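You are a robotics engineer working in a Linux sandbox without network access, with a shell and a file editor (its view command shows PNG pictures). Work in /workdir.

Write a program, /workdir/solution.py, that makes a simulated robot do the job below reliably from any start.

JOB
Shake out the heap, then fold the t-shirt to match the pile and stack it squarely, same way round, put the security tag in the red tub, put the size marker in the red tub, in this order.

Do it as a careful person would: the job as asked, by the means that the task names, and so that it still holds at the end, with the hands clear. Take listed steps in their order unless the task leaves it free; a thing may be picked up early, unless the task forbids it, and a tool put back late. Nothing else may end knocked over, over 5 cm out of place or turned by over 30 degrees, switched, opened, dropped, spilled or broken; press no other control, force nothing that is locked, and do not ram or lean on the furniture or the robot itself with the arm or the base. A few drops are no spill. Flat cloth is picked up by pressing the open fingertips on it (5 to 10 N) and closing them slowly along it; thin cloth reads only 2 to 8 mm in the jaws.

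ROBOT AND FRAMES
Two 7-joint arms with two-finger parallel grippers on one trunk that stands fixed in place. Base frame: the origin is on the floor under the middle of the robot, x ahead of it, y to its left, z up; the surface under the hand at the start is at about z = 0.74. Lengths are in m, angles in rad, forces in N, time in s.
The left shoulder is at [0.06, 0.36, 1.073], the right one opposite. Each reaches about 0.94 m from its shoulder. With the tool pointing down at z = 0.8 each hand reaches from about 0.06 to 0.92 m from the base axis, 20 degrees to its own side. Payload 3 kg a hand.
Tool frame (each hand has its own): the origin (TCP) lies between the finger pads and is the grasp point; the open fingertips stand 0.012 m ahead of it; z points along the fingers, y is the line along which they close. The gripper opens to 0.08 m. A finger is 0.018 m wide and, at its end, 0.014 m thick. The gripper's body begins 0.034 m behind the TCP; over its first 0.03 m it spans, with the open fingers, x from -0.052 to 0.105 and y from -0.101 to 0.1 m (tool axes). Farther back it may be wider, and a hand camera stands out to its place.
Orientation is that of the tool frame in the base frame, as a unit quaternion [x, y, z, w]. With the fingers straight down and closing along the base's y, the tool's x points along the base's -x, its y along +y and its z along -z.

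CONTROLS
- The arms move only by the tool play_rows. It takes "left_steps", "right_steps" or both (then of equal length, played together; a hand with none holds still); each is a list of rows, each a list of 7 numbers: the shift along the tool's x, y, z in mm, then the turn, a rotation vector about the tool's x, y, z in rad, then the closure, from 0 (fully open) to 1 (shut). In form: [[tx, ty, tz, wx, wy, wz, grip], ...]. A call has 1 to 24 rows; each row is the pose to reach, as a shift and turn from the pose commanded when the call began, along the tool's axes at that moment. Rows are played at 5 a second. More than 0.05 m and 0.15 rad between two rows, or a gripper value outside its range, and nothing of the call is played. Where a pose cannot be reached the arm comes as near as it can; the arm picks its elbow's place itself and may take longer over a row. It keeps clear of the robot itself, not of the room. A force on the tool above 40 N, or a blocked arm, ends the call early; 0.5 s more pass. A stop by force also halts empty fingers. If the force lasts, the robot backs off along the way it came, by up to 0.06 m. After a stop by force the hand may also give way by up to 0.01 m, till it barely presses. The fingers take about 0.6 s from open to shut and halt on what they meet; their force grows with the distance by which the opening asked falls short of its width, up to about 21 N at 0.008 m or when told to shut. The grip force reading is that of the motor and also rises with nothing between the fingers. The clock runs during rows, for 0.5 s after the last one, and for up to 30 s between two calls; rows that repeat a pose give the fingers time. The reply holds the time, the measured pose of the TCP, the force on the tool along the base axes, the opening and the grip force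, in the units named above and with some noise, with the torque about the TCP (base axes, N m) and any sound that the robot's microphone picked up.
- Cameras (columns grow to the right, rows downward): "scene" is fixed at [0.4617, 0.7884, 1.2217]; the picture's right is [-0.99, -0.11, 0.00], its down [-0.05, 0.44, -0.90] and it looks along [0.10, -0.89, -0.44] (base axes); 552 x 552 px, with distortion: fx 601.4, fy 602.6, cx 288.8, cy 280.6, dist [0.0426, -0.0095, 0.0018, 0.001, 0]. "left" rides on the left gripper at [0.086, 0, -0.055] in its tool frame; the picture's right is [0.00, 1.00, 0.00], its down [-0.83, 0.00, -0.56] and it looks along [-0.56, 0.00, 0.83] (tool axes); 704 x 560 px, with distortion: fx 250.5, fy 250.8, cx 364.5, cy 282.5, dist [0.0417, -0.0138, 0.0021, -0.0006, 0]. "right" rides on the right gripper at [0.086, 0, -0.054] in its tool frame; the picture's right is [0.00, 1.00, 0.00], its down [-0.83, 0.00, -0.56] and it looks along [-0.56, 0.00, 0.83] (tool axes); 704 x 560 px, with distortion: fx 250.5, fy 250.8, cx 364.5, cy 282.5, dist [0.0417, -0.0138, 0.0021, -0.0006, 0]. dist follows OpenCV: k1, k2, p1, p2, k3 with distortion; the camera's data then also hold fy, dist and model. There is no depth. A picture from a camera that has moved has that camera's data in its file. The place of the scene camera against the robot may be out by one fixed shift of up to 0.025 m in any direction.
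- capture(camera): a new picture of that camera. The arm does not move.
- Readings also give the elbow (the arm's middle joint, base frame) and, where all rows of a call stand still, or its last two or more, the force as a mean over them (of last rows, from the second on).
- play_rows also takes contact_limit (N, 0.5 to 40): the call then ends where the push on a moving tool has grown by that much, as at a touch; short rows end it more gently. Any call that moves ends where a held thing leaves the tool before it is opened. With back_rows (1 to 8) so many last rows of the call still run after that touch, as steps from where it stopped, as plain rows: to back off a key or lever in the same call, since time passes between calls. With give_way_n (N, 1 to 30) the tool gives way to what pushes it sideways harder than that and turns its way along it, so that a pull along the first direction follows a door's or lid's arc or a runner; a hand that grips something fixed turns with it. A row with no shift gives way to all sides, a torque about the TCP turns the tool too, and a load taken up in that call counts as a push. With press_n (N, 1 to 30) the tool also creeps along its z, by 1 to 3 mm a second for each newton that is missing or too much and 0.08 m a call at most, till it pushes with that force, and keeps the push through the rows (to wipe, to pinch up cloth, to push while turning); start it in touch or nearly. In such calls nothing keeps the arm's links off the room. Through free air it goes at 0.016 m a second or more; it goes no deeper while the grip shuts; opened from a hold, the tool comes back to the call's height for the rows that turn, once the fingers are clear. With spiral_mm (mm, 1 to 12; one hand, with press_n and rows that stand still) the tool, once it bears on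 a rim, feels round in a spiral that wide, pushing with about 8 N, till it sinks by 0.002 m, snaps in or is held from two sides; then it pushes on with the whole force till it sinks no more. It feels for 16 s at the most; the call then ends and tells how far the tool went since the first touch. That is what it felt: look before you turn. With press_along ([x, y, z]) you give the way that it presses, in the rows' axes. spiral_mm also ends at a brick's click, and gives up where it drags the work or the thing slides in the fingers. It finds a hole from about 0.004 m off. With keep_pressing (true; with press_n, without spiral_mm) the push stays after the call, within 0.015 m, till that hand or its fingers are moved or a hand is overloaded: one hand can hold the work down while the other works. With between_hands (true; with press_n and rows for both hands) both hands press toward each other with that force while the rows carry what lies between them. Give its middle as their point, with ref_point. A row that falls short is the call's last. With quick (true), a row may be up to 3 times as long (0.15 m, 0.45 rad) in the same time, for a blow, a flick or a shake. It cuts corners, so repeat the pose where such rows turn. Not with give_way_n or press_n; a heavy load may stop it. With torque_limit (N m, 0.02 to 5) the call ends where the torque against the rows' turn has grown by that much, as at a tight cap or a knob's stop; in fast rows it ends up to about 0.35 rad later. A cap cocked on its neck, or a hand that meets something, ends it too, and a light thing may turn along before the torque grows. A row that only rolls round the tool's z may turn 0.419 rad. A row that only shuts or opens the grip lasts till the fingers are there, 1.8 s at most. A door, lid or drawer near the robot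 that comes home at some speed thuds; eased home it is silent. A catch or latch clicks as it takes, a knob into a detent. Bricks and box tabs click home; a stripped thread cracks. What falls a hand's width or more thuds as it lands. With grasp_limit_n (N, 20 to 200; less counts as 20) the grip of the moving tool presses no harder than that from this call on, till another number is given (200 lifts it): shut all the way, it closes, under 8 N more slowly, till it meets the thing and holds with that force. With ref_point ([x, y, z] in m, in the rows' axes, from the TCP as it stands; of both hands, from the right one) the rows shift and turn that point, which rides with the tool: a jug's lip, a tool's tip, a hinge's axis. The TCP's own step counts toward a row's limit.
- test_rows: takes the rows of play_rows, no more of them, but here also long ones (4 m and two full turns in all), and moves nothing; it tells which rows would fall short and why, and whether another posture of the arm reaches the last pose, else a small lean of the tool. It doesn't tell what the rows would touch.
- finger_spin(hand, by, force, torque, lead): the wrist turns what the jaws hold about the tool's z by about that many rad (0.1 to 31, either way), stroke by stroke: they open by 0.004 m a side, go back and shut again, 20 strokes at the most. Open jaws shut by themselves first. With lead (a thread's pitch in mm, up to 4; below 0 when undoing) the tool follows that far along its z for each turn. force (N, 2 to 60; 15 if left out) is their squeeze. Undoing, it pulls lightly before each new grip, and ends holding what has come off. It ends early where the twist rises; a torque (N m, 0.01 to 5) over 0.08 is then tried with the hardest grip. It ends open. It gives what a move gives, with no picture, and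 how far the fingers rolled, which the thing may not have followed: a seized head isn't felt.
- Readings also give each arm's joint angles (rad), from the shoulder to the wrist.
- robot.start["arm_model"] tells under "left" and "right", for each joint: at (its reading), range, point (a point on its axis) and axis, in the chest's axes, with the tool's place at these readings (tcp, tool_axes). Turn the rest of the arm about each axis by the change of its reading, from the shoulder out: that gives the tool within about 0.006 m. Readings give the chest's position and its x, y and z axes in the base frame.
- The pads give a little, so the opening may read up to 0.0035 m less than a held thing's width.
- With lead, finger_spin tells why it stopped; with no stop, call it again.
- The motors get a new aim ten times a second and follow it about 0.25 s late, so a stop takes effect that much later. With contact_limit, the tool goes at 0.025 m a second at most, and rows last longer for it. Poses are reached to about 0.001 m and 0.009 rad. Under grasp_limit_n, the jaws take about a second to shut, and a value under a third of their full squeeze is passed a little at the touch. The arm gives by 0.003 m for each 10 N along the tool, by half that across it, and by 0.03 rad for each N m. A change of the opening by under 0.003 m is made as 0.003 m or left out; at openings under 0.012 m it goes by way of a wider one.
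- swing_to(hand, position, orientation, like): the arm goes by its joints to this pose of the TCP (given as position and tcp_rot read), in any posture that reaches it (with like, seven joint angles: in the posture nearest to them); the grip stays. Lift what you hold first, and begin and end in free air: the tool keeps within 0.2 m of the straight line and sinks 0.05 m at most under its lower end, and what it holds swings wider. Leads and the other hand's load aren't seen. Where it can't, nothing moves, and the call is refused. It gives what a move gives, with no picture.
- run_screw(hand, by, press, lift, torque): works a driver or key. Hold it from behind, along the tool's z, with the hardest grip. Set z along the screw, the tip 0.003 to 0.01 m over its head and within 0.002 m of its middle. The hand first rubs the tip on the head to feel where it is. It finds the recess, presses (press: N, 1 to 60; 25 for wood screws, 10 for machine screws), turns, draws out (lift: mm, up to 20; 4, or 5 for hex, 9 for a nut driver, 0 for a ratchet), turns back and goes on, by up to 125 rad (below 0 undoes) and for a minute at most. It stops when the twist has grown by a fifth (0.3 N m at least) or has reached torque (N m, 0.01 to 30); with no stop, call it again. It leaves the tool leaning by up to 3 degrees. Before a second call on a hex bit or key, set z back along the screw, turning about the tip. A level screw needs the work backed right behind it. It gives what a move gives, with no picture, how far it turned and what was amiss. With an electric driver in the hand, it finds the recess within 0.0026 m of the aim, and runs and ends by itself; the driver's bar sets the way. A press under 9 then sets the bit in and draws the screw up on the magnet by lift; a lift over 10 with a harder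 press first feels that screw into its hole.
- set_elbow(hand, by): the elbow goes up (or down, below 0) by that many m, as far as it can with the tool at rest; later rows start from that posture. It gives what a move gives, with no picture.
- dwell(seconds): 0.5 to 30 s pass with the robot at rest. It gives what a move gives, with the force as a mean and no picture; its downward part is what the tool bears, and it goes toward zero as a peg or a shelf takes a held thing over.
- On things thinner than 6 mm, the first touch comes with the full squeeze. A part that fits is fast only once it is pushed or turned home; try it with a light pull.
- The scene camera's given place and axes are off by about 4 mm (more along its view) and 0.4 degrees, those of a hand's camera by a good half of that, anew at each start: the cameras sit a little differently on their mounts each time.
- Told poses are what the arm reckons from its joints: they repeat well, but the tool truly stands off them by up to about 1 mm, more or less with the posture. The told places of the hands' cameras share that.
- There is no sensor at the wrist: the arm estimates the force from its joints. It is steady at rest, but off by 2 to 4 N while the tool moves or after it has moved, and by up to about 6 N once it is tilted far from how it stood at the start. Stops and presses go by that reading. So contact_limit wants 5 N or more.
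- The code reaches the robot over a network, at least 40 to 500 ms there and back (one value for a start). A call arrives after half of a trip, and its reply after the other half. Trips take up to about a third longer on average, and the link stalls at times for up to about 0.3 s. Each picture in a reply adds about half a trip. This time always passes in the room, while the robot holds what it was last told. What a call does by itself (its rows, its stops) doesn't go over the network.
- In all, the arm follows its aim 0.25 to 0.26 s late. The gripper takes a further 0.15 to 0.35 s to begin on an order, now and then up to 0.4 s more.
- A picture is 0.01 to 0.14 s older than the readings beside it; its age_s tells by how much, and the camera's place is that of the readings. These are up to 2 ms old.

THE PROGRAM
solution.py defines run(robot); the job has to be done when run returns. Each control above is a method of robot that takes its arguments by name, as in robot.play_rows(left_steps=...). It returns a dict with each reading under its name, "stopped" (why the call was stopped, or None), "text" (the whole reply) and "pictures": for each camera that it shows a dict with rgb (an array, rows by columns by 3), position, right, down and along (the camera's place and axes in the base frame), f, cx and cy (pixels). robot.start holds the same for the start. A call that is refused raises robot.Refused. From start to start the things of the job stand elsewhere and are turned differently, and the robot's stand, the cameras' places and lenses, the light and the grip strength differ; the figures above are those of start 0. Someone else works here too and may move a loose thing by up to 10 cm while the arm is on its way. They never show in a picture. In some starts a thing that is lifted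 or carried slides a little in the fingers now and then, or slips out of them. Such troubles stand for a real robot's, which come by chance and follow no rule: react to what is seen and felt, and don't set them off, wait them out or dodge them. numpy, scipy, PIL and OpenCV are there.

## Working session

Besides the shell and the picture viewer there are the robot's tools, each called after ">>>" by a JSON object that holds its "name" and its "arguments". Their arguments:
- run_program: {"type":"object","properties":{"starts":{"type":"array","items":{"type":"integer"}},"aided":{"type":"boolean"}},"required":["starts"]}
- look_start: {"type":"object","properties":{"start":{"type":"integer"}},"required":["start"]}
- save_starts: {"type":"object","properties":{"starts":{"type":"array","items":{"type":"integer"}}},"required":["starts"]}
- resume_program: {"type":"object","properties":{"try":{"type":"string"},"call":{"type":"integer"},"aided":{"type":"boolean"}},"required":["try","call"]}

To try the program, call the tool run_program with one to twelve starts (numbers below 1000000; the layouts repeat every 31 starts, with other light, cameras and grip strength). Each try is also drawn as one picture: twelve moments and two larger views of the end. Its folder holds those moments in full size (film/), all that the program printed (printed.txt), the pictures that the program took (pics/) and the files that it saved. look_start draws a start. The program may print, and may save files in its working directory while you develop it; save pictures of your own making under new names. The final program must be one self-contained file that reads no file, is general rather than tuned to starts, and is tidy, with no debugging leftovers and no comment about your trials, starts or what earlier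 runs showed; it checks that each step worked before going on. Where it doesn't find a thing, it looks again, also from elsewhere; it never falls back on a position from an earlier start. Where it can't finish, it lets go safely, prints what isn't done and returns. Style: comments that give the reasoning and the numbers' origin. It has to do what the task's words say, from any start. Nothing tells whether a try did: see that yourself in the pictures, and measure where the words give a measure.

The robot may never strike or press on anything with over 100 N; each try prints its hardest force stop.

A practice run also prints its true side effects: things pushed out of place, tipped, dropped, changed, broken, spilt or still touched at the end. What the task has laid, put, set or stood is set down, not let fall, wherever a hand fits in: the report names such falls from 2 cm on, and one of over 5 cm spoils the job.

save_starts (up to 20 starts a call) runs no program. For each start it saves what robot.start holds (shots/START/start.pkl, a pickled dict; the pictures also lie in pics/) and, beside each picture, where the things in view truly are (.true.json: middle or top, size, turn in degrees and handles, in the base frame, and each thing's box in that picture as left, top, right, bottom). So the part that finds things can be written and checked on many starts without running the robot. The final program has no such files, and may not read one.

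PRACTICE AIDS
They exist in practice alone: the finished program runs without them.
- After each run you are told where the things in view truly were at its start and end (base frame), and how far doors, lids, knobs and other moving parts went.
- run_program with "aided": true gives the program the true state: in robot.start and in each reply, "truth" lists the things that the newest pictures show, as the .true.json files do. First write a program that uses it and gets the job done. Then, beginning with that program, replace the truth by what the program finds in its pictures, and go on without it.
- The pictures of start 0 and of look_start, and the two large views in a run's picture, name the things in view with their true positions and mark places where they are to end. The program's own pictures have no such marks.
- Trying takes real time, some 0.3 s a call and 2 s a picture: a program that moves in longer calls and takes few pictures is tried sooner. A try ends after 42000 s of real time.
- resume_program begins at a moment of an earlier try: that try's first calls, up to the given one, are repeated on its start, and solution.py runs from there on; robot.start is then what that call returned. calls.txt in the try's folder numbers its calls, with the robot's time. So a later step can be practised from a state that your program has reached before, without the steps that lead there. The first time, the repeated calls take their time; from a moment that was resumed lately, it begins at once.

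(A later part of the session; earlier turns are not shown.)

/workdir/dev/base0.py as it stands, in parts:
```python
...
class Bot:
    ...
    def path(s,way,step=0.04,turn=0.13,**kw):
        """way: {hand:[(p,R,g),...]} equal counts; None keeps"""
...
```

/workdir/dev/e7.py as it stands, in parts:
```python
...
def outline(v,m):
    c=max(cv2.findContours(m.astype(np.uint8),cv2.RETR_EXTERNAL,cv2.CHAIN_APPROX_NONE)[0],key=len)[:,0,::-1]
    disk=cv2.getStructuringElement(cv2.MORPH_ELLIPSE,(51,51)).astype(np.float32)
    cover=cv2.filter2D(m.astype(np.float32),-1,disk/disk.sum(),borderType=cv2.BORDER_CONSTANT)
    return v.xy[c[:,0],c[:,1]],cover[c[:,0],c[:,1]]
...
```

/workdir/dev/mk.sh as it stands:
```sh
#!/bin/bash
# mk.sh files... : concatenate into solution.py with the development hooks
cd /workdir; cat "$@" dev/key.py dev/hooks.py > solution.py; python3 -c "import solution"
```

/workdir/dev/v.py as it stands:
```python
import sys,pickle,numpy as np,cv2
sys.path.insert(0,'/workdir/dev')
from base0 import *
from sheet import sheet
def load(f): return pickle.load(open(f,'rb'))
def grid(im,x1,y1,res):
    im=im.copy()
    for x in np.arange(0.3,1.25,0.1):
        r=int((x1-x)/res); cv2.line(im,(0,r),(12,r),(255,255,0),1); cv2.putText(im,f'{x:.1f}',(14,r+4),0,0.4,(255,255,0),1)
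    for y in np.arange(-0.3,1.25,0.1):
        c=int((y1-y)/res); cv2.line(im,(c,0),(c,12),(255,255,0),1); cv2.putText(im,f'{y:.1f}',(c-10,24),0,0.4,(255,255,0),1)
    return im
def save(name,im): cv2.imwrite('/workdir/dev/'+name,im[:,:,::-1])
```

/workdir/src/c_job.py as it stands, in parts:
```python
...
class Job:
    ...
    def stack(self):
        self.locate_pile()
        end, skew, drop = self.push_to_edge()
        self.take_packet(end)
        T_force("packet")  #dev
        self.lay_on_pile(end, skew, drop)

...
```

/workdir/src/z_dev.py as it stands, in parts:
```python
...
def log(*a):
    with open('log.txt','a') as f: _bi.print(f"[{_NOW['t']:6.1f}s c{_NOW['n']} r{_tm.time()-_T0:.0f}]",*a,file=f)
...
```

```bash
cd /workdir && cat > dev/pilemove.py <<'EOF'
import sys,glob,re; sys.path.insert(0,'/workdir/dev'); sys.path.insert(0,'/workdir')
from seq import *
for run in sys.argv[1].split(','):
  for d in sorted(glob.glob(f'/workdir/runs/{run}_start*'),key=lambda d:int(d.split('start')[1])):
    st=d.split('start')[1]; out=''; last=None; word=''; seen=''
    L=[l.split('] ',1)[-1].split() for l in open(d+'/log.txt') if l.startswith('[')]
    for i,w in enumerate(L):
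        if w[0]=='picture':
            t=[t for t in load(glob.glob(f'{d}/p{int(w[1]):02d}_*.pkl')[0])['truth'] if t['name']=='folded blue t-shirt' and t['centre'][2]>0.76]
            tag=w[1]+(L[i+1][0] if i+1<len(L) else '')
            if t:
                now=np.array([*np.array(t[0]['centre'][:2])*1000,t[0]['yaw']])
                if last is not None and abs(now-last).max()>1.5: out+=f' {seen}..{tag}:{(now-last).round()}'
                last=now; seen=tag
    print(f'{run}:{st}',out,'last',seen)
EOF
python3 dev/pilemove.py 044,046
```

```text
044:125  last 21stack
044:127  last 25packet
044:128  last 23stack
044:129  last 21stack
044:130  last 22stack
044:133  last 23stack
044:135  last 22stack
044:136  last 22stack
044:137  last 20laid
044:138  last 24end
044:142  last 22stack
044:143  last 22stack
046:147  53hang..54laid:[9. 0. 0.] 54laid..55wiped:[2. 0. 1.] last 64place
046:149  last 38seams
046:150  20hang..21laid:[6. 0. 2.] 52hang..53laid:[ 8. -1.  2.] last 59pinch
046:151  31hang..32laid:[ 8.  1. -1.] 32laid..33wiped:[2. 1. 0.] last 37pinch
046:152  19hang..20laid:[6. 0. 2.] last 36
046:154  35hang..36laid:[ 5.  1. -1.] last 45pick
046:156  19hang..20laid:[ 7. -1.  2.] 49hang..50laid:[8. 0. 2.] last 63pick
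046:157  33hang..34laid:[10.  0.  1.] last 50
046:158  last 36stack
046:159  50hang..51laid:[5. 0. 1.] last 67
046:168  21hang..22laid:[7. 1. 0.] last 41pinch
046:174  20hang..21laid:[8. 0. 1.] last 37
```

```bash
cd /workdir && mkdir -p dev/src_046 && cp src/*.py dev/src_046/ && cat > src/a_base.py <<'EOF'
"""Shake out a t-shirt, fold it like those on the pile, stack it, then put tag and size marker in the red tub.

1. Lift the heap, shake it, and work from corner to corner till each hand holds a sleeve. Laid down so, the
   shirt shows a straight hem.
2. Take the hem by its corners and lay the shirt out flat. It has to lie on its front; if it doesn't, begin
   again from the other sleeve. Fold the hem up to the neck, then fold both sides in.
3. Slide this packet till its shoulders overhang the table, take them by their faces and drape the packet onto
   the pile. That turns it front up, with the collar at the far end like the pile's. A poor stack is done again.
4. Set the tag, then the marker, down in the tub, and see that they lie there.

Everything is found with the hand cameras, whose places are known best. Lengths are in m and angles in rad, in
the base frame; "near" and "far" are as seen from the robot.
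"""
import cv2
import numpy as np
from scipy.spatial.transform import Rotation

# The robot and the table, from their description.
SHOULDER = {"left": np.array([0.06, 0.36, 1.073]), "right": np.array([0.06, -0.36, 1.073])}
SIDE = {"left": 1, "right": -1}
FINGERS_DOWN = np.diag([-1.0, 1.0, -1.0])
FULL_GAP = 0.08
FINGERTIP = 0.012  # how far the fingertips stand ahead of the TCP
OPEN, SHUT = 0.0, 1.0
UP = np.array([0.0, 0.0, 1.0])
TABLE_Z = 0.74

# Heights of the things. The cameras give no depth, so each thing is measured in the plane of its top.
PILE_TOP = TABLE_Z + 0.042  # two folded shirts
TUB_RIM = TABLE_Z + 0.045
TAG, MARKER = "security tag", "size marker"

# The work places are laid out for a table that begins at this x, and are moved to suit the edge that is seen.
NOMINAL_EDGE = 0.42


class Mishap(Exception):
    """A step did not work; the text says what was seen or felt."""


# ---------------------------------------------------------------- geometry


def turn(vector):
    return Rotation.from_rotvec(vector).as_matrix()


def heading(angle):
    return np.array([np.cos(angle), np.sin(angle)])


def bearing(vector):
    return np.arctan2(vector[1], vector[0])


def left_of(direction):
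    return np.array([-direction[1], direction[0]])


def wrap(angle):
    return (angle + np.pi) % (2 * np.pi) - np.pi


def length(vector):
    return np.linalg.norm(vector, axis=-1)


def unit(vector):
    return vector / length(vector)


def at(xy, z):
    return np.array([xy[0], xy[1], z])


def opening(gap):
    """The closure at which the fingers stand this far apart."""
    return 1 - gap / FULL_GAP


def tool(yaw=0.0, lean=0.0):
    """Fingers down, closing across the direction `yaw`, with their tips leant toward that direction."""
    return turn([0, 0, yaw]) @ turn([0, -lean, 0]) @ FINGERS_DOWN


def wrist_span(hand, position, rot):
    """How far the wrist must be from the shoulder for this pose; the straight arm spans 0.72.

    By the arm model the wrist lies 0.207 behind the TCP and 0.088 beside the tool's axis.
    """
    flange = position - 0.207 * rot[:, 2] - SHOULDER[hand]
    along = flange @ rot[:, 2]
    return np.hypot(length(flange - along * rot[:, 2]) - 0.088, along)


def reaching(hand, position, rot):
    """Lean the fingers away from the shoulder just so far that the elbow stays bent."""
    out = unit((position - SHOULDER[hand])[:2])
    for lean in np.arange(0, 1.01, 0.05):
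        leaned = turn(lean * np.array([out[1], -out[0], 0])) @ rot
        if wrist_span(hand, position, leaned) < 0.68:
            break
    return leaned


def stretched_right(position, lean=None):
    """The right hand reaching over to the shirt, which lies on the left, near the end of its reach.

    The fingers point away from the shoulder, the more so the higher they are. The camera is on top, where it
    can't meet the table.
    """
    if lean is None:
        lean = np.interp(position[2], [0.76, 0.8, 1.15], [0.65, 0.7, 1.15])
    return tool(bearing(position[:2] - SHOULDER["right"][:2]) + np.pi, -lean)


def splayed(hand, yaw, pitch, splay):
    """One of two hands side by side that close along the direction `yaw`, the fingers pitched toward it.

    Wrists and cameras lean outward by `splay`; only so can the two grips come as close as a folded shirt needs.
    """
    side = SIDE[hand]
    return turn([0, 0, yaw]) @ turn([0, -pitch, 0]) @ turn([-splay * side, 0, 0]) @ tool(-side * np.pi / 2)


def left_tool(yaw, *places):
    """The left hand at the table, as upright as its reach to these places allows.

    It leans only about the closing line, since both fingertips must touch for a pinch, and by 0.34 at most,
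    since beyond that the camera's side of the gripper comes down on the table.
    """
    outward = np.sign(heading(yaw) @ (places[0][:2] - SHOULDER["left"][:2]))
    for lean in (0, 0.12, 0.24, 0.34):
        if max(wrist_span("left", place, tool(yaw, outward * lean)) for place in places) < 0.706:
            break
    return tool(yaw, outward * lean)


def left_yaw(xy, closing, later=0.0):
    """Of the yaws that close along `closing`, the one that keeps the last joint nearest the middle of its range.

    That middle lies an eighth of a turn off the arm's bearing. The hand must also be able to turn on by `later`.
    """
    middle = bearing(xy - SHOULDER["left"][:2]) - 0.78
    choices = bearing(closing) - np.pi / 2 + np.pi * np.arange(-3, 4)
    return min(choices, key=lambda yaw: max(abs(yaw - middle), abs(yaw + later + 0.7)))


def right_can_turn(position, yaw):
    """Whether this yaw keeps the right arm's last joint 0.4 inside its range of 2.9 each way."""
    return abs(wrap(yaw - bearing(position - SHOULDER["right"]) - 0.78)) < 2.5


def hand_outline(position, rot, gap):
    """Points on the gripper's body and fingers, by the measures in the robot's description."""
    body = [(x, y, z) for x in np.linspace(-0.052, 0.105, 9) for y in np.linspace(-0.1, 0.1, 11)
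            for z in (-0.034, -0.064)]
    fingers = [(x, side * (gap / 2 + thick), z) for x in (-0.009, 0.009) for side in (-1, 1)
               for thick, z in ((0, FINGERTIP), (0.014, FINGERTIP), (0.02, -0.015))]
    return position + np.array(body + fingers) @ rot.T


def clearance(points, obstacles):
    """The least room between the points and the obstacles, each given as an outline and the height of its top."""
    return min(np.maximum(box.outside(points[:, :2]), points[:, 2] - top).min() for box, top in obstacles)


# ---------------------------------------------------------------- moving


class Arms:
    """Moves the hands through poses given in the base frame, and raises Mishap where they don't get there."""

    def __init__(self, robot):
        self.robot = robot
        self.state = dict(robot.start)
        self.grip = {hand: float(np.clip(opening(self.gap(hand)), 0, 1)) for hand in SIDE}

    def position(self, hand):
        return np.array(self.state[hand + "_position"], float)

    def rotation(self, hand):
        return Rotation.from_quat(self.state[hand + "_tcp_rot"]).as_matrix()

    def gap(self, hand):
        return self.state[hand + "_finger_gap"]

    def call(self, control, **arguments):
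        try:
            reply = getattr(self.robot, control)(**arguments)
        except self.robot.Refused as refusal:
            raise Mishap(f"{control} was refused: {refusal}")
        self.state.update(reply)
        return reply

    def look(self, camera):
        return self.call("capture", camera=camera)["pictures"][camera]

    def swing(self, hand, position, rot, like):
        self.call("swing_to", hand=hand, position=list(map(float, position)),
                  orientation=list(map(float, Rotation.from_matrix(rot).as_quat())), like=like)

    def subdivided(self, poses, scale):
        """Put poses in between wherever a step is longer than a row may be: 0.05 m and 0.15 rad, times `scale`."""
        last = {hand: (self.position(hand), self.rotation(hand)) for hand in poses}
        tracks = {hand: [] for hand in poses}
        for row in zip(*poses.values()):
            spins = {h: Rotation.from_matrix(last[h][1].T @ r).as_rotvec() for h, (_, r, _) in zip(poses, row)}
            size = max(max(length(p - last[h][0]) / 0.0495, length(spins[h]) / 0.145)
                       for h, (p, _, _) in zip(poses, row))
            parts = max(1, int(np.ceil(size / scale)))
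            for hand, (p, r, g) in zip(poses, row):
                p0, r0 = last[hand]
                tracks[hand] += [(p0 + (p - p0) * k / parts, r0 @ turn(spins[hand] * k / parts), g)
                                 for k in range(1, parts + 1)]
                last[hand] = (p, r)
        return tracks

    def play(self, poses, **options):
        """Play a list of (position, rotation, closure) for each hand, a row each, in calls of 24 rows."""
        poses = self.subdivided(poses, 3 if options.get("quick") else 1)
        for first in range(0, len(next(iter(poses.values()))), 24):
            parts = {hand: track[first:first + 24] for hand, track in poses.items()}
            steps = {}
            for hand, part in parts.items():
                p0, r0 = self.position(hand), self.rotation(hand)
                steps[hand + "_steps"] = [
                    [*map(float, 1000 * r0.T @ (p - p0)),
                     *map(float, Rotation.from_matrix(r0.T @ r).as_rotvec()), float(g)] for p, r, g in part]
                self.grip[hand] = part[-1][2]
            stopped = self.call("play_rows", **steps, **options)["stopped"]
            if stopped and "contact_limit" in options:
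                return
            if stopped:
                raise Mishap(stopped)
            # A pose out of reach doesn't stop a call, so compare where the hands are with where they should be.
            for hand, part in parts.items():
                p, r, _ = part[-1]
                askew = Rotation.from_matrix(r.T @ self.rotation(hand)).magnitude()
                if "press_n" not in options and (length(p - self.position(hand)) > 0.025 or askew > 0.2):
                    raise Mishap(f"the {hand} hand fell short")

    def move(self, **routes):
        """Move one hand, or both in step, on straight lines through stops (position, rotation, closure, pace).

        What a stop leaves out, or gives as None, stays as it was. The pace is the length of a row.
        """
        now = {hand: (self.position(hand), self.rotation(hand), self.grip[hand]) for hand in routes}
        tracks = {hand: [] for hand in routes}
        quick = False
        for leg in zip(*routes.values()):
            goals, rows = {}, 1
            for hand, stop in zip(routes, leg):
                p, r, g, pace = (list(stop) + [None] * 4)[:4]
                p0, r0, g0 = now[hand]
                p = p0 if p is None else np.asarray(p, float)
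                r = r0 if r is None else r
                pace = pace or 0.045
                quick |= pace > 0.048
                spin = Rotation.from_matrix(r0.T @ r).as_rotvec()
                goals[hand] = (p, r, g0 if g is None else g, spin)
                rows = max(rows, int(np.ceil(length(p - p0) / pace)),
                           int(np.ceil(length(spin) / max(0.13, 2.9 * pace))))
            for hand, (p, r, g, spin) in goals.items():
                p0, r0, _ = now[hand]
                tracks[hand] += [(p0 + (p - p0) * k / rows, r0 @ turn(spin * k / rows), g)
                                 for k in range(1, rows + 1)]
                now[hand] = (p, r, g)
        self.play(tracks, **({"quick": True} if quick else {}))

    def feel_to(self, hand, position):
        """Go there slowly and stop at a touch; tells whether the way was free.

        10 N is safely above the 6 N by which the force reading may be off.
        """
        way = np.linspace(self.position(hand), position, 9)[1:]
        self.play({hand: [(p, self.rotation(hand), self.grip[hand]) for p in way]}, contact_limit=10)
        return not self.state["stopped"]
EOF
cat > src/b_vision.py <<'EOF'


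# ---------------------------------------------------------------- seeing

# The shirt, lying flat, is 0.31 wide at the hem, 0.48 from sleeve tip to sleeve tip and 0.415 from hem to neck.
BODY_HALF = 0.165  # half its width, a little generous for the loft of a fold
PACKET_HALF = 0.09  # folded, it is to match the pile's 0.19 by 0.23; it spreads a little when it is laid down,
PACKET_LENGTH = 0.22  # and the collar adds to its length


def project(picture, points):
    """The pixels at which points appear, with OpenCV's lens model. Points that can't be seen go far outside."""
    offset = np.asarray(points, float) - picture["position"]
    depth = offset @ picture["along"]
    x = offset @ picture["right"] / np.maximum(depth, 1e-3)
    y = offset @ picture["down"] / np.maximum(depth, 1e-3)
    k1, k2, p1, p2, k3 = picture["dist"]
    r2 = np.minimum(x * x + y * y, 3.6)  # the picture's corners; farther out the polynomial folds back
    radial = 1 + k1 * r2 + k2 * r2 ** 2 + k3 * r2 ** 3
    u = picture["f"] * (x * radial + 2 * p1 * x * y + p2 * (r2 + 2 * x * x)) + picture["cx"]
    v = picture["fy"] * (y * radial + p1 * (r2 + 2 * y * y) + 2 * p2 * x * y) + picture["cy"]
    return np.where(((depth > 0.01) & (r2 < 3.6))[..., None], np.stack([u, v], -1), -1e4)


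class TopView:
    """A picture redrawn as a map of the level plane at height z, so that lengths and angles can be read off."""

    def __init__(self, picture, centre, half, z=TABLE_Z + 0.004, cell=0.002, angle=0.0):
        self.cell = cell
        self.axes = np.array([heading(angle), left_of(heading(angle))])
        steps = [np.arange(-h, h, cell) for h in half]
        self.xy = centre + np.stack(np.meshgrid(*steps, indexing="ij"), -1) @ self.axes
        points = np.concatenate([self.xy, np.full(self.xy.shape[:2] + (1,), z)], -1)
        uv = project(picture, points).astype(np.float32)
        self.rgb = cv2.remap(picture["rgb"], uv[..., 0], uv[..., 1], cv2.INTER_LINEAR).astype(np.float32)
        self.seen = ((uv > 1) & (uv < np.array(picture["rgb"].shape[1::-1]) - 2)).all(-1)

    def channels(self):
        return np.moveaxis(cv2.GaussianBlur(self.rgb, (0, 0), 0.7), -1, 0)

    def blue(self):
        """Shirt cloth. Ratios of colours hold in any light; the 20 keeps the grain of black parts out."""
        r, g, b = self.channels()
        return ((b - r) / (b + r + 20) > 0.03) & (b > 1.08 * g)

    def region(self, corners):
        cells = (corners - self.xy[0, 0]) @ self.axes.T / self.cell
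        mask = np.zeros(self.xy.shape[:2], np.uint8)
        return cv2.fillConvexPoly(mask, cv2.convexHull(np.round(cells[:, ::-1]).astype(np.int32)), 1) > 0

    def blobs(self, mask, least):
        """The mask's connected patches of at least this area, the largest first."""
        mask = cv2.morphologyEx(mask.astype(np.uint8), cv2.MORPH_OPEN, np.ones((3, 3), np.uint8))
        count, labels, stats, _ = cv2.connectedComponentsWithStats(mask)
        order = sorted(range(1, count), key=lambda k: -stats[k, cv2.CC_STAT_AREA])
        return [labels == k for k in order if stats[k, cv2.CC_STAT_AREA] * self.cell ** 2 >= least]


class Box:
    """The smallest rectangle round some points. `along` is its long direction, taken away from the robot."""

    def __init__(self, points):
        centre, size, degrees = cv2.minAreaRect(points.astype(np.float32))
        self.centre, self.centroid = np.array(centre), points.mean(0)
        along = heading(np.radians(degrees) + (np.pi / 2 if size[1] > size[0] else 0))
        self.along = along if along[0] >= 0 else -along
        self.across = left_of(self.along)
        self.long, self.wide = max(size), min(size)

    def corners(self, margin=0.0):
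        return np.array([self.centre + i * (self.long / 2 + margin) * self.along
                         + j * (self.wide / 2 + margin) * self.across for i in (-1, 1) for j in (-1, 1)])

    def outside(self, points):
        """How far points lie outside the rectangle; below 0 within it."""
        offset = points - self.centre
        return np.maximum(abs(offset @ self.along) - self.long / 2, abs(offset @ self.across) - self.wide / 2)


def find_pile(picture):
    """The pile is as blue as the heap, but covers 0.04 square metres and fills its rectangle, as no heap does."""
    view = TopView(picture, np.array([0.62, 0.1]), (0.3, 0.45), PILE_TOP)
    best, best_fill = None, 0.85
    for blob in view.blobs(view.blue(), 0.03):
        box = Box(view.xy[blob])
        fill = blob.sum() * view.cell ** 2 / (box.long * box.wide)
        if fill > best_fill and box.long < 0.28:
            best, best_fill = box, fill
    return best


class Cloth:
    """The shirt as it lies on the free part of the table, left of the pile.

    `cover` tells for each point of the outline which share of a disk of radius 0.05 round it is cloth: a half at a
    straight edge, a quarter at a square corner, less at a tip. Where it is low, a pinch takes only that corner.
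    """

    def __init__(self, picture, pile, edge, z=TABLE_Z + 0.004):
        self.edge = edge
        self.view = view = TopView(picture, np.array([0.62, 0.45]), (0.36, 0.55), z)
        # Leave out all that the pile hides from this camera; its two shirts lie up to 0.018 out of line.
        eye, rim = np.array(picture["position"]), pile.corners(0.018)
        seen_at = [eye[:2] + (rim - eye[:2]) * (eye[2] - z) / (eye[2] - h) for h in (TABLE_Z, PILE_TOP)]
        self.on_pile = view.region(np.vstack(seen_at))
        blobs = view.blobs(view.blue() & ~self.on_pile & (view.xy[..., 1] > pile.centre[1]), 0.004)
        if not blobs:
            raise Mishap("the shirt is not in view")
        self.mask = blobs[0]
        self.points = view.xy[self.mask]
        self.area = len(self.points) * view.cell ** 2
        contours = cv2.findContours(self.mask.astype(np.uint8), cv2.RETR_EXTERNAL, cv2.CHAIN_APPROX_NONE)[0]
        columns, rows = max(contours, key=len)[:, 0].T
        disk = cv2.getStructuringElement(cv2.MORPH_ELLIPSE, (51, 51)).astype(np.float32)
        cover = cv2.filter2D(self.mask.astype(np.float32), -1, disk / disk.sum(), borderType=cv2.BORDER_CONSTANT)
        cut = cv2.dilate(self.on_pile.astype(np.uint8), np.ones((7, 7), np.uint8))[rows, columns] > 0
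        self.outline = view.xy[rows, columns][~cut]
        self.cover = cover[rows, columns][~cut]

    def best(self, score):
        return self.outline[np.argmax(score)]

    def corner(self, direction, near=None):
        """The corner that stands out most in a direction; with `near`, within about 0.05 of that place."""
        astray = 0 if near is None else 3 * np.maximum(length(self.outline - near) - 0.05, 0)
        return self.best(self.outline @ unit(direction) - 0.05 * self.cover - astray)

    def inward(self, point):
        return unit(self.points[length(self.points - point) < 0.05].mean(0) - point)


# A template gives, for places `up` from the middle of the shape's lower edge and `side` to either side of its
# axis, how much it matters that there is cloth, and how much that there is none.


def hem_template(up, side):
    """A straight hem with two square corners, to within 0.004."""
    cloth = (up > 0.004) & (up < 0.09) & (side < 0.14)
    table = (up > -0.035) & (side < 0.185) & (up < 0.06) & ((up < -0.004) | (side > 0.162))
    return cloth, table


def half_template(up, side):
    """The shirt folded in half. Only the crease and its two corners are sure; the sleeves lie as they fell."""
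    depth = np.clip(np.minimum(up, BODY_HALF - side) / 0.02, -1, 1) * ((abs(up) < 0.04) & (side < 0.2))
    return np.maximum(depth, 0) + 0.2 * ((up > 0.04) & (up < 0.17) & (side < 0.12)), np.maximum(-depth, 0)


def packet_template(up, side):
    """The folded shirt. The edges are soft over 0.02, so that a packet of another size is still centred."""
    off = abs(up - PACKET_LENGTH / 2)
    depth = np.clip(np.minimum(PACKET_LENGTH / 2 - off, PACKET_HALF - side) / 0.02, -1, 1)
    depth *= (off < 0.16) & (side < 0.14)
    return np.maximum(depth, 0), np.maximum(-depth, 0)


class Fit:
    """Where a template fits the cloth best, tried at these angles and turned about the point `middle` up its axis.

    `misfit` is the area that disagrees, as a share of the template's.
    """

    def __init__(self, cloth, template, angles, middle):
        cell = 2 * cloth.view.cell
        xy = cloth.view.xy[::2, ::2]
        covered = cloth.mask[::2, ::2]
        # Beyond the table's edge cloth hangs down out of sight, so that its absence counts for little.
        bare = (~covered & ~cloth.on_pile[::2, ::2]) * np.interp(cloth.edge - xy[..., 0], (0, 0.04), (1, 0.3))
        grid = np.stack(np.meshgrid(*[cell * np.arange(-85, 86)] * 2, indexing="ij"), -1)

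        def overlap(mask, weights):
            return cv2.filter2D(mask.astype(np.float32), -1, weights.astype(np.float32), borderType=cv2.BORDER_CONSTANT)

        self.misfit = np.inf
        for angle in angles:
            up, side = heading(angle), left_of(heading(angle))
            inside, around = template(middle + grid @ up, abs(grid @ side))
            cost = (overlap(bare, inside) + overlap(covered, around)) / inside.sum()
            cost += overlap(covered, inside) < 0.7 * inside.sum()  # or the hidden area behind the pile would fit
            if cost.min() < self.misfit:
                self.misfit, self.up, self.side = float(cost.min()), up, side
                self.origin = xy.reshape(-1, 2)[cost.argmin()] - middle * up

    def point(self, up, side=0.0):
        return self.origin + up * self.up + side * self.side

    def local(self, points):
        return (points - self.origin) @ self.up, (points - self.origin) @ self.side


def fit_hem(cloth):
    """The hem of a shirt that was laid down by its sleeves, toward the far right."""
    return Fit(cloth, hem_template, np.arange(-1.0, 0.25, 0.04), 0.03)


def find_neck(picture, near, up):
    """The middle of the neck of the flat shirt, from the collar's right tip (the left may hang off the table).

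    That tip stands 0.016 above the middle of the neck and 0.057 beside it.
    """
    view = TopView(picture, near, (0.09, 0.12), angle=bearing(up))
    blobs = view.blobs(view.blue(), 0.005)
    if not blobs:
        raise Mishap("the collar is not in view")
    points = view.xy[blobs[0]]
    tip = points[np.argmax(points @ (up - 0.15 * left_of(up)))]
    return tip - 0.016 * up + 0.057 * left_of(up)


def front_neckline(picture, neck, up, z=TABLE_Z + 0.006):
    """How plainly the seam of the front neckline shows, and where its lowest point is.

    Only the front has a dark, round seam that dips 31 to 70 mm below the top edge. It is some 8 % darker than
    the cloth beside it; grain and soft wrinkles give about 1 %. The map's cells are millimetres.
    """
    view = TopView(picture, neck, (0.13, 0.1), z, 0.001, bearing(up))
    blue = view.blue()
    light = cv2.GaussianBlur(np.log(view.rgb.sum(-1) + 30), (0, 0), 1.0)
    dark = cv2.morphologyEx(light, cv2.MORPH_BLACKHAT, np.ones((9, 1), np.uint8))
    dark *= cv2.erode(blue.astype(np.uint8), np.ones((9, 9), np.uint8))
    rows = np.arange(len(blue))[:, None]
    depth = np.where(blue, rows, 0).max(0) - rows
    seam = np.zeros_like(dark)
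    # Try arcs 72 mm wide with radii of 26 to 55 mm; an arc counts for as dark as 70 % of its points are.
    for bend in (0.009, 0.012, 0.015, 0.019):
        for tilt in np.linspace(-0.36, 0.36, 7):
            along = [np.roll(dark, (-round(bend * d * d + tilt * d), -d), (0, 1)) for d in range(-36, 37, 4)]
            seam = np.maximum(seam, np.percentile(along, 30, axis=0))
    seam *= (depth > 31) & (depth < 70) & (abs((view.xy - neck) @ left_of(up)) < 0.055)
    return seam.max(), view.xy.reshape(-1, 2)[seam.argmax()]


def find_edge(picture, near, within):
    """The x of the table's front edge: the farthest line across the view along all of which the colour changes.

    Nearer lines belong to the floor and the robot's stand.
    """
    view = TopView(picture, np.array([near, picture["position"][1]]), (within, 0.2), TABLE_Z, 0.001)
    step = length(cv2.Sobel(np.log(cv2.GaussianBlur(view.rgb, (0, 0), 1.0) + 20), -1, 0, 1))
    bare = cv2.dilate((view.blue() | ~view.seen).astype(np.uint8), np.ones((11, 11), np.uint8)) == 0
    lines = np.array([np.percentile(row[free], 25) if free.sum() > 100 else 0 for row, free in zip(step, bare)])
    farthest = np.flatnonzero(lines > 0.4 * lines.max()).max(initial=0)
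    return view.xy[np.argmax(np.where(abs(np.arange(len(lines)) - farthest) < 6, lines, 0)), 0, 0]


def boxes(view, mask, long, wide):
    """Rectangles round those patches of the mask whose sides lie in these ranges."""
    found = [Box(view.xy[blob]) for blob in view.blobs(mask, 0.3 * long[0] * wide[0])]
    return [box for box in found if long[0] < box.long < long[1] and wide[0] < box.wide < wide[1]]


def find_tub(picture, near):
    """A red rim of about 0.14 by 0.12."""
    view = TopView(picture, near, (0.25, 0.25), TUB_RIM)
    r, g, b = view.channels()
    return boxes(view, r > 1.5 * np.maximum(g, b) + 10, (0.11, 0.17), (0.09, 0.15))


def find_marker(picture, near):
    """A green cube of 0.02, which looks longer from aside. Closing the mask fills in its white label."""
    view = TopView(picture, near, (0.25, 0.25), TABLE_Z + 0.012, 0.001)
    r, g, b = view.channels()
    green = (g > 1.3 * r + 5) & (g > 1.2 * b + 5)
    return boxes(view, cv2.morphologyEx(green.astype(np.uint8), cv2.MORPH_CLOSE, np.ones((19, 19), np.uint8)),
                 (0.014, 0.042), (0.012, 0.034))


def find_tag(picture, near):
    """A grey bar 0.05 long. Grey is told by being bluer than the beige table, whatever the camera's cast."""
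    view = TopView(picture, near, (0.25, 0.25), TABLE_Z + 0.01, 0.001)
    r, g, b = view.channels()
    coolness = (b - r) / (b + r + 20)
    table = np.percentile(coolness[(view.xy[..., 0] > NOMINAL_EDGE) & (r > 30) & (r < 1.5 * g)], 25)
    grey = (coolness > table + 0.085) & (g < 1.25 * r) & (r > 25)
    return boxes(view, cv2.morphologyEx(grey.astype(np.uint8), cv2.MORPH_OPEN, np.ones((7, 7), np.uint8)),
                 (0.04, 0.068), (0.011, 0.036))
EOF
grep -h "\] place" runs/04[126]_*/log.txt | sed 's/.*tub \[[^]]*\] //; s/(.*)//' | sort | uniq -c | sort -k5 -n | head -8; python3 - <<'EOF'
import pickle,glob
f=sorted(glob.glob('/workdir/shots/*/start.pkl'))[0]; s=pickle.load(open(f,'rb'))
m=s['arm_model']['right']; print([j['range'] for j in (m['joints'] if 'joints' in m else m)][-1])
EOF
```

```text
      1 0.129 0.109  room 0.02 3.22
      1 0.129 0.109  room 0.022 0.2
      1 0.128 0.108  room 0.025 3.05
      1 0.13 0.11  room 0.025 1.69
      1 0.132 0.111  room 0.025 3.34
      1 0.128 0.108  room 0.026 3.05
      1 0.128 0.108  room 0.026 3.14
      1 0.128 0.108  room 0.027 3.14Traceback (most recent call last):
  File "<stdin>", line 3, in <module>
TypeError: string indices must be integers, not 'str'
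```

```bash
cd /workdir && ls && cat mk.sh && wc -l src/*.py && cat src/a_base.py
```

```text
dev
mk.sh
pics
runs
shots
solution.py
src
start0
#!/bin/bash
# mk.sh [extra files] : development build
cd /workdir; (cat src/a_base.py src/b_vision.py src/c_job.py; [ -f src/d_small.py ] && cat src/d_small.py; echo; echo "DRY=False; ATTEMPTS=${ATTEMPTS:-2}; CAP=${CAP:-9999}; HARD=${HARD:-9999}; SMALL=${SMALL:-True}; ANYFACE=${ANYFACE:-False}; VARS=dict(${VARS:-[]})"; cat /dev/null "$@" src/z_dev.py) > solution.py; python3 -c "import solution"
  278 src/a_base.py
  276 src/b_vision.py
  647 src/c_job.py
  132 src/d_small.py
   13 src/dry.py
   40 src/x.py
   63 src/z_dev.py
 1449 total
"""Shake out a t-shirt, fold it like those on the pile, stack it, then put tag and size marker in the red tub.

1. Lift the heap, shake it, and work from corner to corner till each hand holds a sleeve. Laid down so, the
   shirt shows a straight hem.
2. Take the hem by its corners and lay the shirt out flat. It has to lie on its front; if it doesn't, begin
   again from the other sleeve. Fold the hem up to the neck, then fold both sides in.
3. Slide this packet till its shoulders overhang the table, take them by their faces and drape the packet onto
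   the pile. That turns it front up, with the collar at the far end like the pile's. A poor stack is done again.
4. Set the tag, then the marker, down in the tub, and see that they lie there.

Everything is found with the hand cameras, whose places are known best. Lengths are in m and angles in rad, in
the base frame; "near" and "far" are as seen from the robot.
"""
import cv2
import numpy as np
from scipy.spatial.transform import Rotation

# The robot and the table, from their description.
SHOULDER = {"left": np.array([0.06, 0.36, 1.073]), "right": np.array([0.06, -0.36, 1.073])}
SIDE = {"left": 1, "right": -1}
FINGERS_DOWN = np.diag([-1.0, 1.0, -1.0])
FULL_GAP = 0.08
FINGERTIP = 0.012  # how far the fingertips stand ahead of the TCP
OPEN, SHUT = 0.0, 1.0
UP = np.array([0.0, 0.0, 1.0])
TABLE_Z = 0.74

# Heights of the things. The cameras give no depth, so each thing is measured in the plane of its top.
PILE_TOP = TABLE_Z + 0.042  # two folded shirts
TUB_RIM = TABLE_Z + 0.045
TAG, MARKER = "security tag", "size marker"

# The work places are laid out for a table that begins at this x, and are moved to suit the edge that is seen.
NOMINAL_EDGE = 0.42


class Mishap(Exception):
    """A step did not work; the text says what was seen or felt."""


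# ---------------------------------------------------------------- geometry


def turn(vector):
    return Rotation.from_rotvec(vector).as_matrix()


def heading(angle):
    return np.array([np.cos(angle), np.sin(angle)])


def bearing(vector):
    return np.arctan2(vector[1], vector[0])


def left_of(direction):
    return np.array([-direction[1], direction[0]])


def wrap(angle):
    return (angle + np.pi) % (2 * np.pi) - np.pi


def length(vector):
    return np.linalg.norm(vector, axis=-1)


def unit(vector):
    return vector / length(vector)


def at(xy, z):
    return np.array([xy[0], xy[1], z])


def opening(gap):
    """The closure at which the fingers stand this far apart."""
    return 1 - gap / FULL_GAP


def tool(yaw=0.0, lean=0.0):
    """Fingers down, closing across the direction `yaw`, with their tips leant toward that direction."""
    return turn([0, 0, yaw]) @ turn([0, -lean, 0]) @ FINGERS_DOWN


def wrist_span(hand, position, rot):
    """How far the wrist must be from the shoulder for this pose; the straight arm spans 0.72.

    By the arm model the wrist lies 0.207 behind the TCP and 0.088 beside the tool's axis.
    """
    flange = position - 0.207 * rot[:, 2] - SHOULDER[hand]
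    along = flange @ rot[:, 2]
    return np.hypot(length(flange - along * rot[:, 2]) - 0.088, along)


def reaching(hand, position, rot):
    """Lean the fingers away from the shoulder just so far that the elbow stays bent."""
    out = unit((position - SHOULDER[hand])[:2])
    for lean in np.arange(0, 1.01, 0.05):
        leaned = turn(lean * np.array([out[1], -out[0], 0])) @ rot
        if wrist_span(hand, position, leaned) < 0.68:
            break
    return leaned


def stretched_right(position, lean=None):
    """The right hand reaching over to the shirt, which lies on the left, near the end of its reach.

    The fingers point away from the shoulder, the more so the higher they are. The camera is on top, where it
    can't meet the table.
    """
    if lean is None:
        lean = np.interp(position[2], [0.76, 0.8, 1.15], [0.65, 0.7, 1.15])
    return tool(bearing(position[:2] - SHOULDER["right"][:2]) + np.pi, -lean)


def splayed(hand, yaw, pitch, splay):
    """One of two hands side by side that close along the direction `yaw`, the fingers pitched toward it.

    Wrists and cameras lean outward by `splay`; only so can the two grips come as close as a folded shirt needs.
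    """
    side = SIDE[hand]
    return turn([0, 0, yaw]) @ turn([0, -pitch, 0]) @ turn([-splay * side, 0, 0]) @ tool(-side * np.pi / 2)


def left_tool(yaw, *places):
    """The left hand at the table, as upright as its reach to these places allows.

    It leans only about the closing line, since both fingertips must touch for a pinch, and by 0.34 at most,
    since beyond that the camera's side of the gripper comes down on the table.
    """
    outward = np.sign(heading(yaw) @ (places[0][:2] - SHOULDER["left"][:2]))
    for lean in (0, 0.12, 0.24, 0.34):
        if max(wrist_span("left", place, tool(yaw, outward * lean)) for place in places) < 0.706:
            break
    return tool(yaw, outward * lean)


def left_yaw(xy, closing, later=0.0):
    """Of the yaws that close along `closing`, the one that keeps the last joint nearest the middle of its range.

    That middle lies an eighth of a turn off the arm's bearing. The hand must also be able to turn on by `later`.
    """
    middle = bearing(xy - SHOULDER["left"][:2]) - 0.78
    choices = bearing(closing) - np.pi / 2 + np.pi * np.arange(-3, 4)
    return min(choices, key=lambda yaw: max(abs(yaw - middle), abs(yaw + later + 0.7)))


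def right_can_turn(position, yaw):
    """Whether this yaw keeps the right arm's last joint 0.4 inside its range of 2.9 each way."""
    return abs(wrap(yaw - bearing(position - SHOULDER["right"]) - 0.78)) < 2.5


def hand_outline(position, rot, gap):
    """Points on the gripper's body and fingers, by the measures in the robot's description."""
    body = [(x, y, z) for x in np.linspace(-0.052, 0.105, 9) for y in np.linspace(-0.1, 0.1, 11)
            for z in (-0.034, -0.064)]
    fingers = [(x, side * (gap / 2 + thick), z) for x in (-0.009, 0.009) for side in (-1, 1)
               for thick, z in ((0, FINGERTIP), (0.014, FINGERTIP), (0.02, -0.015))]
    return position + np.array(body + fingers) @ rot.T


def clearance(points, obstacles):
    """The least room between the points and the obstacles, each given as an outline and the height of its top."""
    return min(np.maximum(box.outside(points[:, :2]), points[:, 2] - top).min() for box, top in obstacles)


# ---------------------------------------------------------------- moving


class Arms:
    """Moves the hands through poses given in the base frame, and raises Mishap where they don't get there."""

    def __init__(self, robot):
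        self.robot = robot
        self.state = dict(robot.start)
        self.grip = {hand: float(np.clip(opening(self.gap(hand)), 0, 1)) for hand in SIDE}

    def position(self, hand):
        return np.array(self.state[hand + "_position"], float)

    def rotation(self, hand):
        return Rotation.from_quat(self.state[hand + "_tcp_rot"]).as_matrix()

    def gap(self, hand):
        return self.state[hand + "_finger_gap"]

    def call(self, control, **arguments):
        try:
            reply = getattr(self.robot, control)(**arguments)
        except self.robot.Refused as refusal:
            raise Mishap(f"{control} was refused: {refusal}")
        self.state.update(reply)
        return reply

    def look(self, camera):
        return self.call("capture", camera=camera)["pictures"][camera]

    def swing(self, hand, position, rot, like):
        self.call("swing_to", hand=hand, position=list(map(float, position)),
                  orientation=list(map(float, Rotation.from_matrix(rot).as_quat())), like=like)

    def subdivided(self, poses, scale):
        """Put poses in between wherever a step is longer than a row may be: 0.05 m and 0.15 rad, times `scale`."""
        last = {hand: (self.position(hand), self.rotation(hand)) for hand in poses}
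        tracks = {hand: [] for hand in poses}
        for row in zip(*poses.values()):
            spins = {h: Rotation.from_matrix(last[h][1].T @ r).as_rotvec() for h, (_, r, _) in zip(poses, row)}
            size = max(max(length(p - last[h][0]) / 0.0495, length(spins[h]) / 0.145)
                       for h, (p, _, _) in zip(poses, row))
            parts = max(1, int(np.ceil(size / scale)))
            for hand, (p, r, g) in zip(poses, row):
                p0, r0 = last[hand]
                tracks[hand] += [(p0 + (p - p0) * k / parts, r0 @ turn(spins[hand] * k / parts), g)
                                 for k in range(1, parts + 1)]
                last[hand] = (p, r)
        return tracks

    def play(self, poses, **options):
        """Play a list of (position, rotation, closure) for each hand, a row each, in calls of 24 rows."""
        poses = self.subdivided(poses, 3 if options.get("quick") else 1)
        for first in range(0, len(next(iter(poses.values()))), 24):
            parts = {hand: track[first:first + 24] for hand, track in poses.items()}
            steps = {}
            for hand, part in parts.items():
                p0, r0 = self.position(hand), self.rotation(hand)
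                steps[hand + "_steps"] = [
                    [*map(float, 1000 * r0.T @ (p - p0)),
                     *map(float, Rotation.from_matrix(r0.T @ r).as_rotvec()), float(g)] for p, r, g in part]
                self.grip[hand] = part[-1][2]
            stopped = self.call("play_rows", **steps, **options)["stopped"]
            if stopped and "contact_limit" in options:
                return
            if stopped:
                raise Mishap(stopped)
            # A pose out of reach doesn't stop a call, so compare where the hands are with where they should be.
            for hand, part in parts.items():
                p, r, _ = part[-1]
                askew = Rotation.from_matrix(r.T @ self.rotation(hand)).magnitude()
                if "press_n" not in options and (length(p - self.position(hand)) > 0.025 or askew > 0.2):
                    raise Mishap(f"the {hand} hand fell short")

    def move(self, **routes):
        """Move one hand, or both in step, on straight lines through stops (position, rotation, closure, pace).

        What a stop leaves out, or gives as None, stays as it was. The pace is the length of a row.
        """
        now = {hand: (self.position(hand), self.rotation(hand), self.grip[hand]) for hand in routes}
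        tracks = {hand: [] for hand in routes}
        quick = False
        for leg in zip(*routes.values()):
            goals, rows = {}, 1
            for hand, stop in zip(routes, leg):
                p, r, g, pace = (list(stop) + [None] * 4)[:4]
                p0, r0, g0 = now[hand]
                p = p0 if p is None else np.asarray(p, float)
                r = r0 if r is None else r
                pace = pace or 0.045
                quick |= pace > 0.048
                spin = Rotation.from_matrix(r0.T @ r).as_rotvec()
                goals[hand] = (p, r, g0 if g is None else g, spin)
                rows = max(rows, int(np.ceil(length(p - p0) / pace)),
                           int(np.ceil(length(spin) / max(0.13, 2.9 * pace))))
            for hand, (p, r, g, spin) in goals.items():
                p0, r0, _ = now[hand]
                tracks[hand] += [(p0 + (p - p0) * k / rows, r0 @ turn(spin * k / rows), g)
                                 for k in range(1, rows + 1)]
                now[hand] = (p, r, g)
        self.play(tracks, **({"quick": True} if quick else {}))

    def feel_to(self, hand, position):
        """Go there slowly and stop at a touch; tells whether the way was free.

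        10 N is safely above the 6 N by which the force reading may be off.
        """
        way = np.linspace(self.position(hand), position, 9)[1:]
        self.play({hand: [(p, self.rotation(hand), self.grip[hand]) for p in way]}, contact_limit=10)
        return not self.state["stopped"]
```

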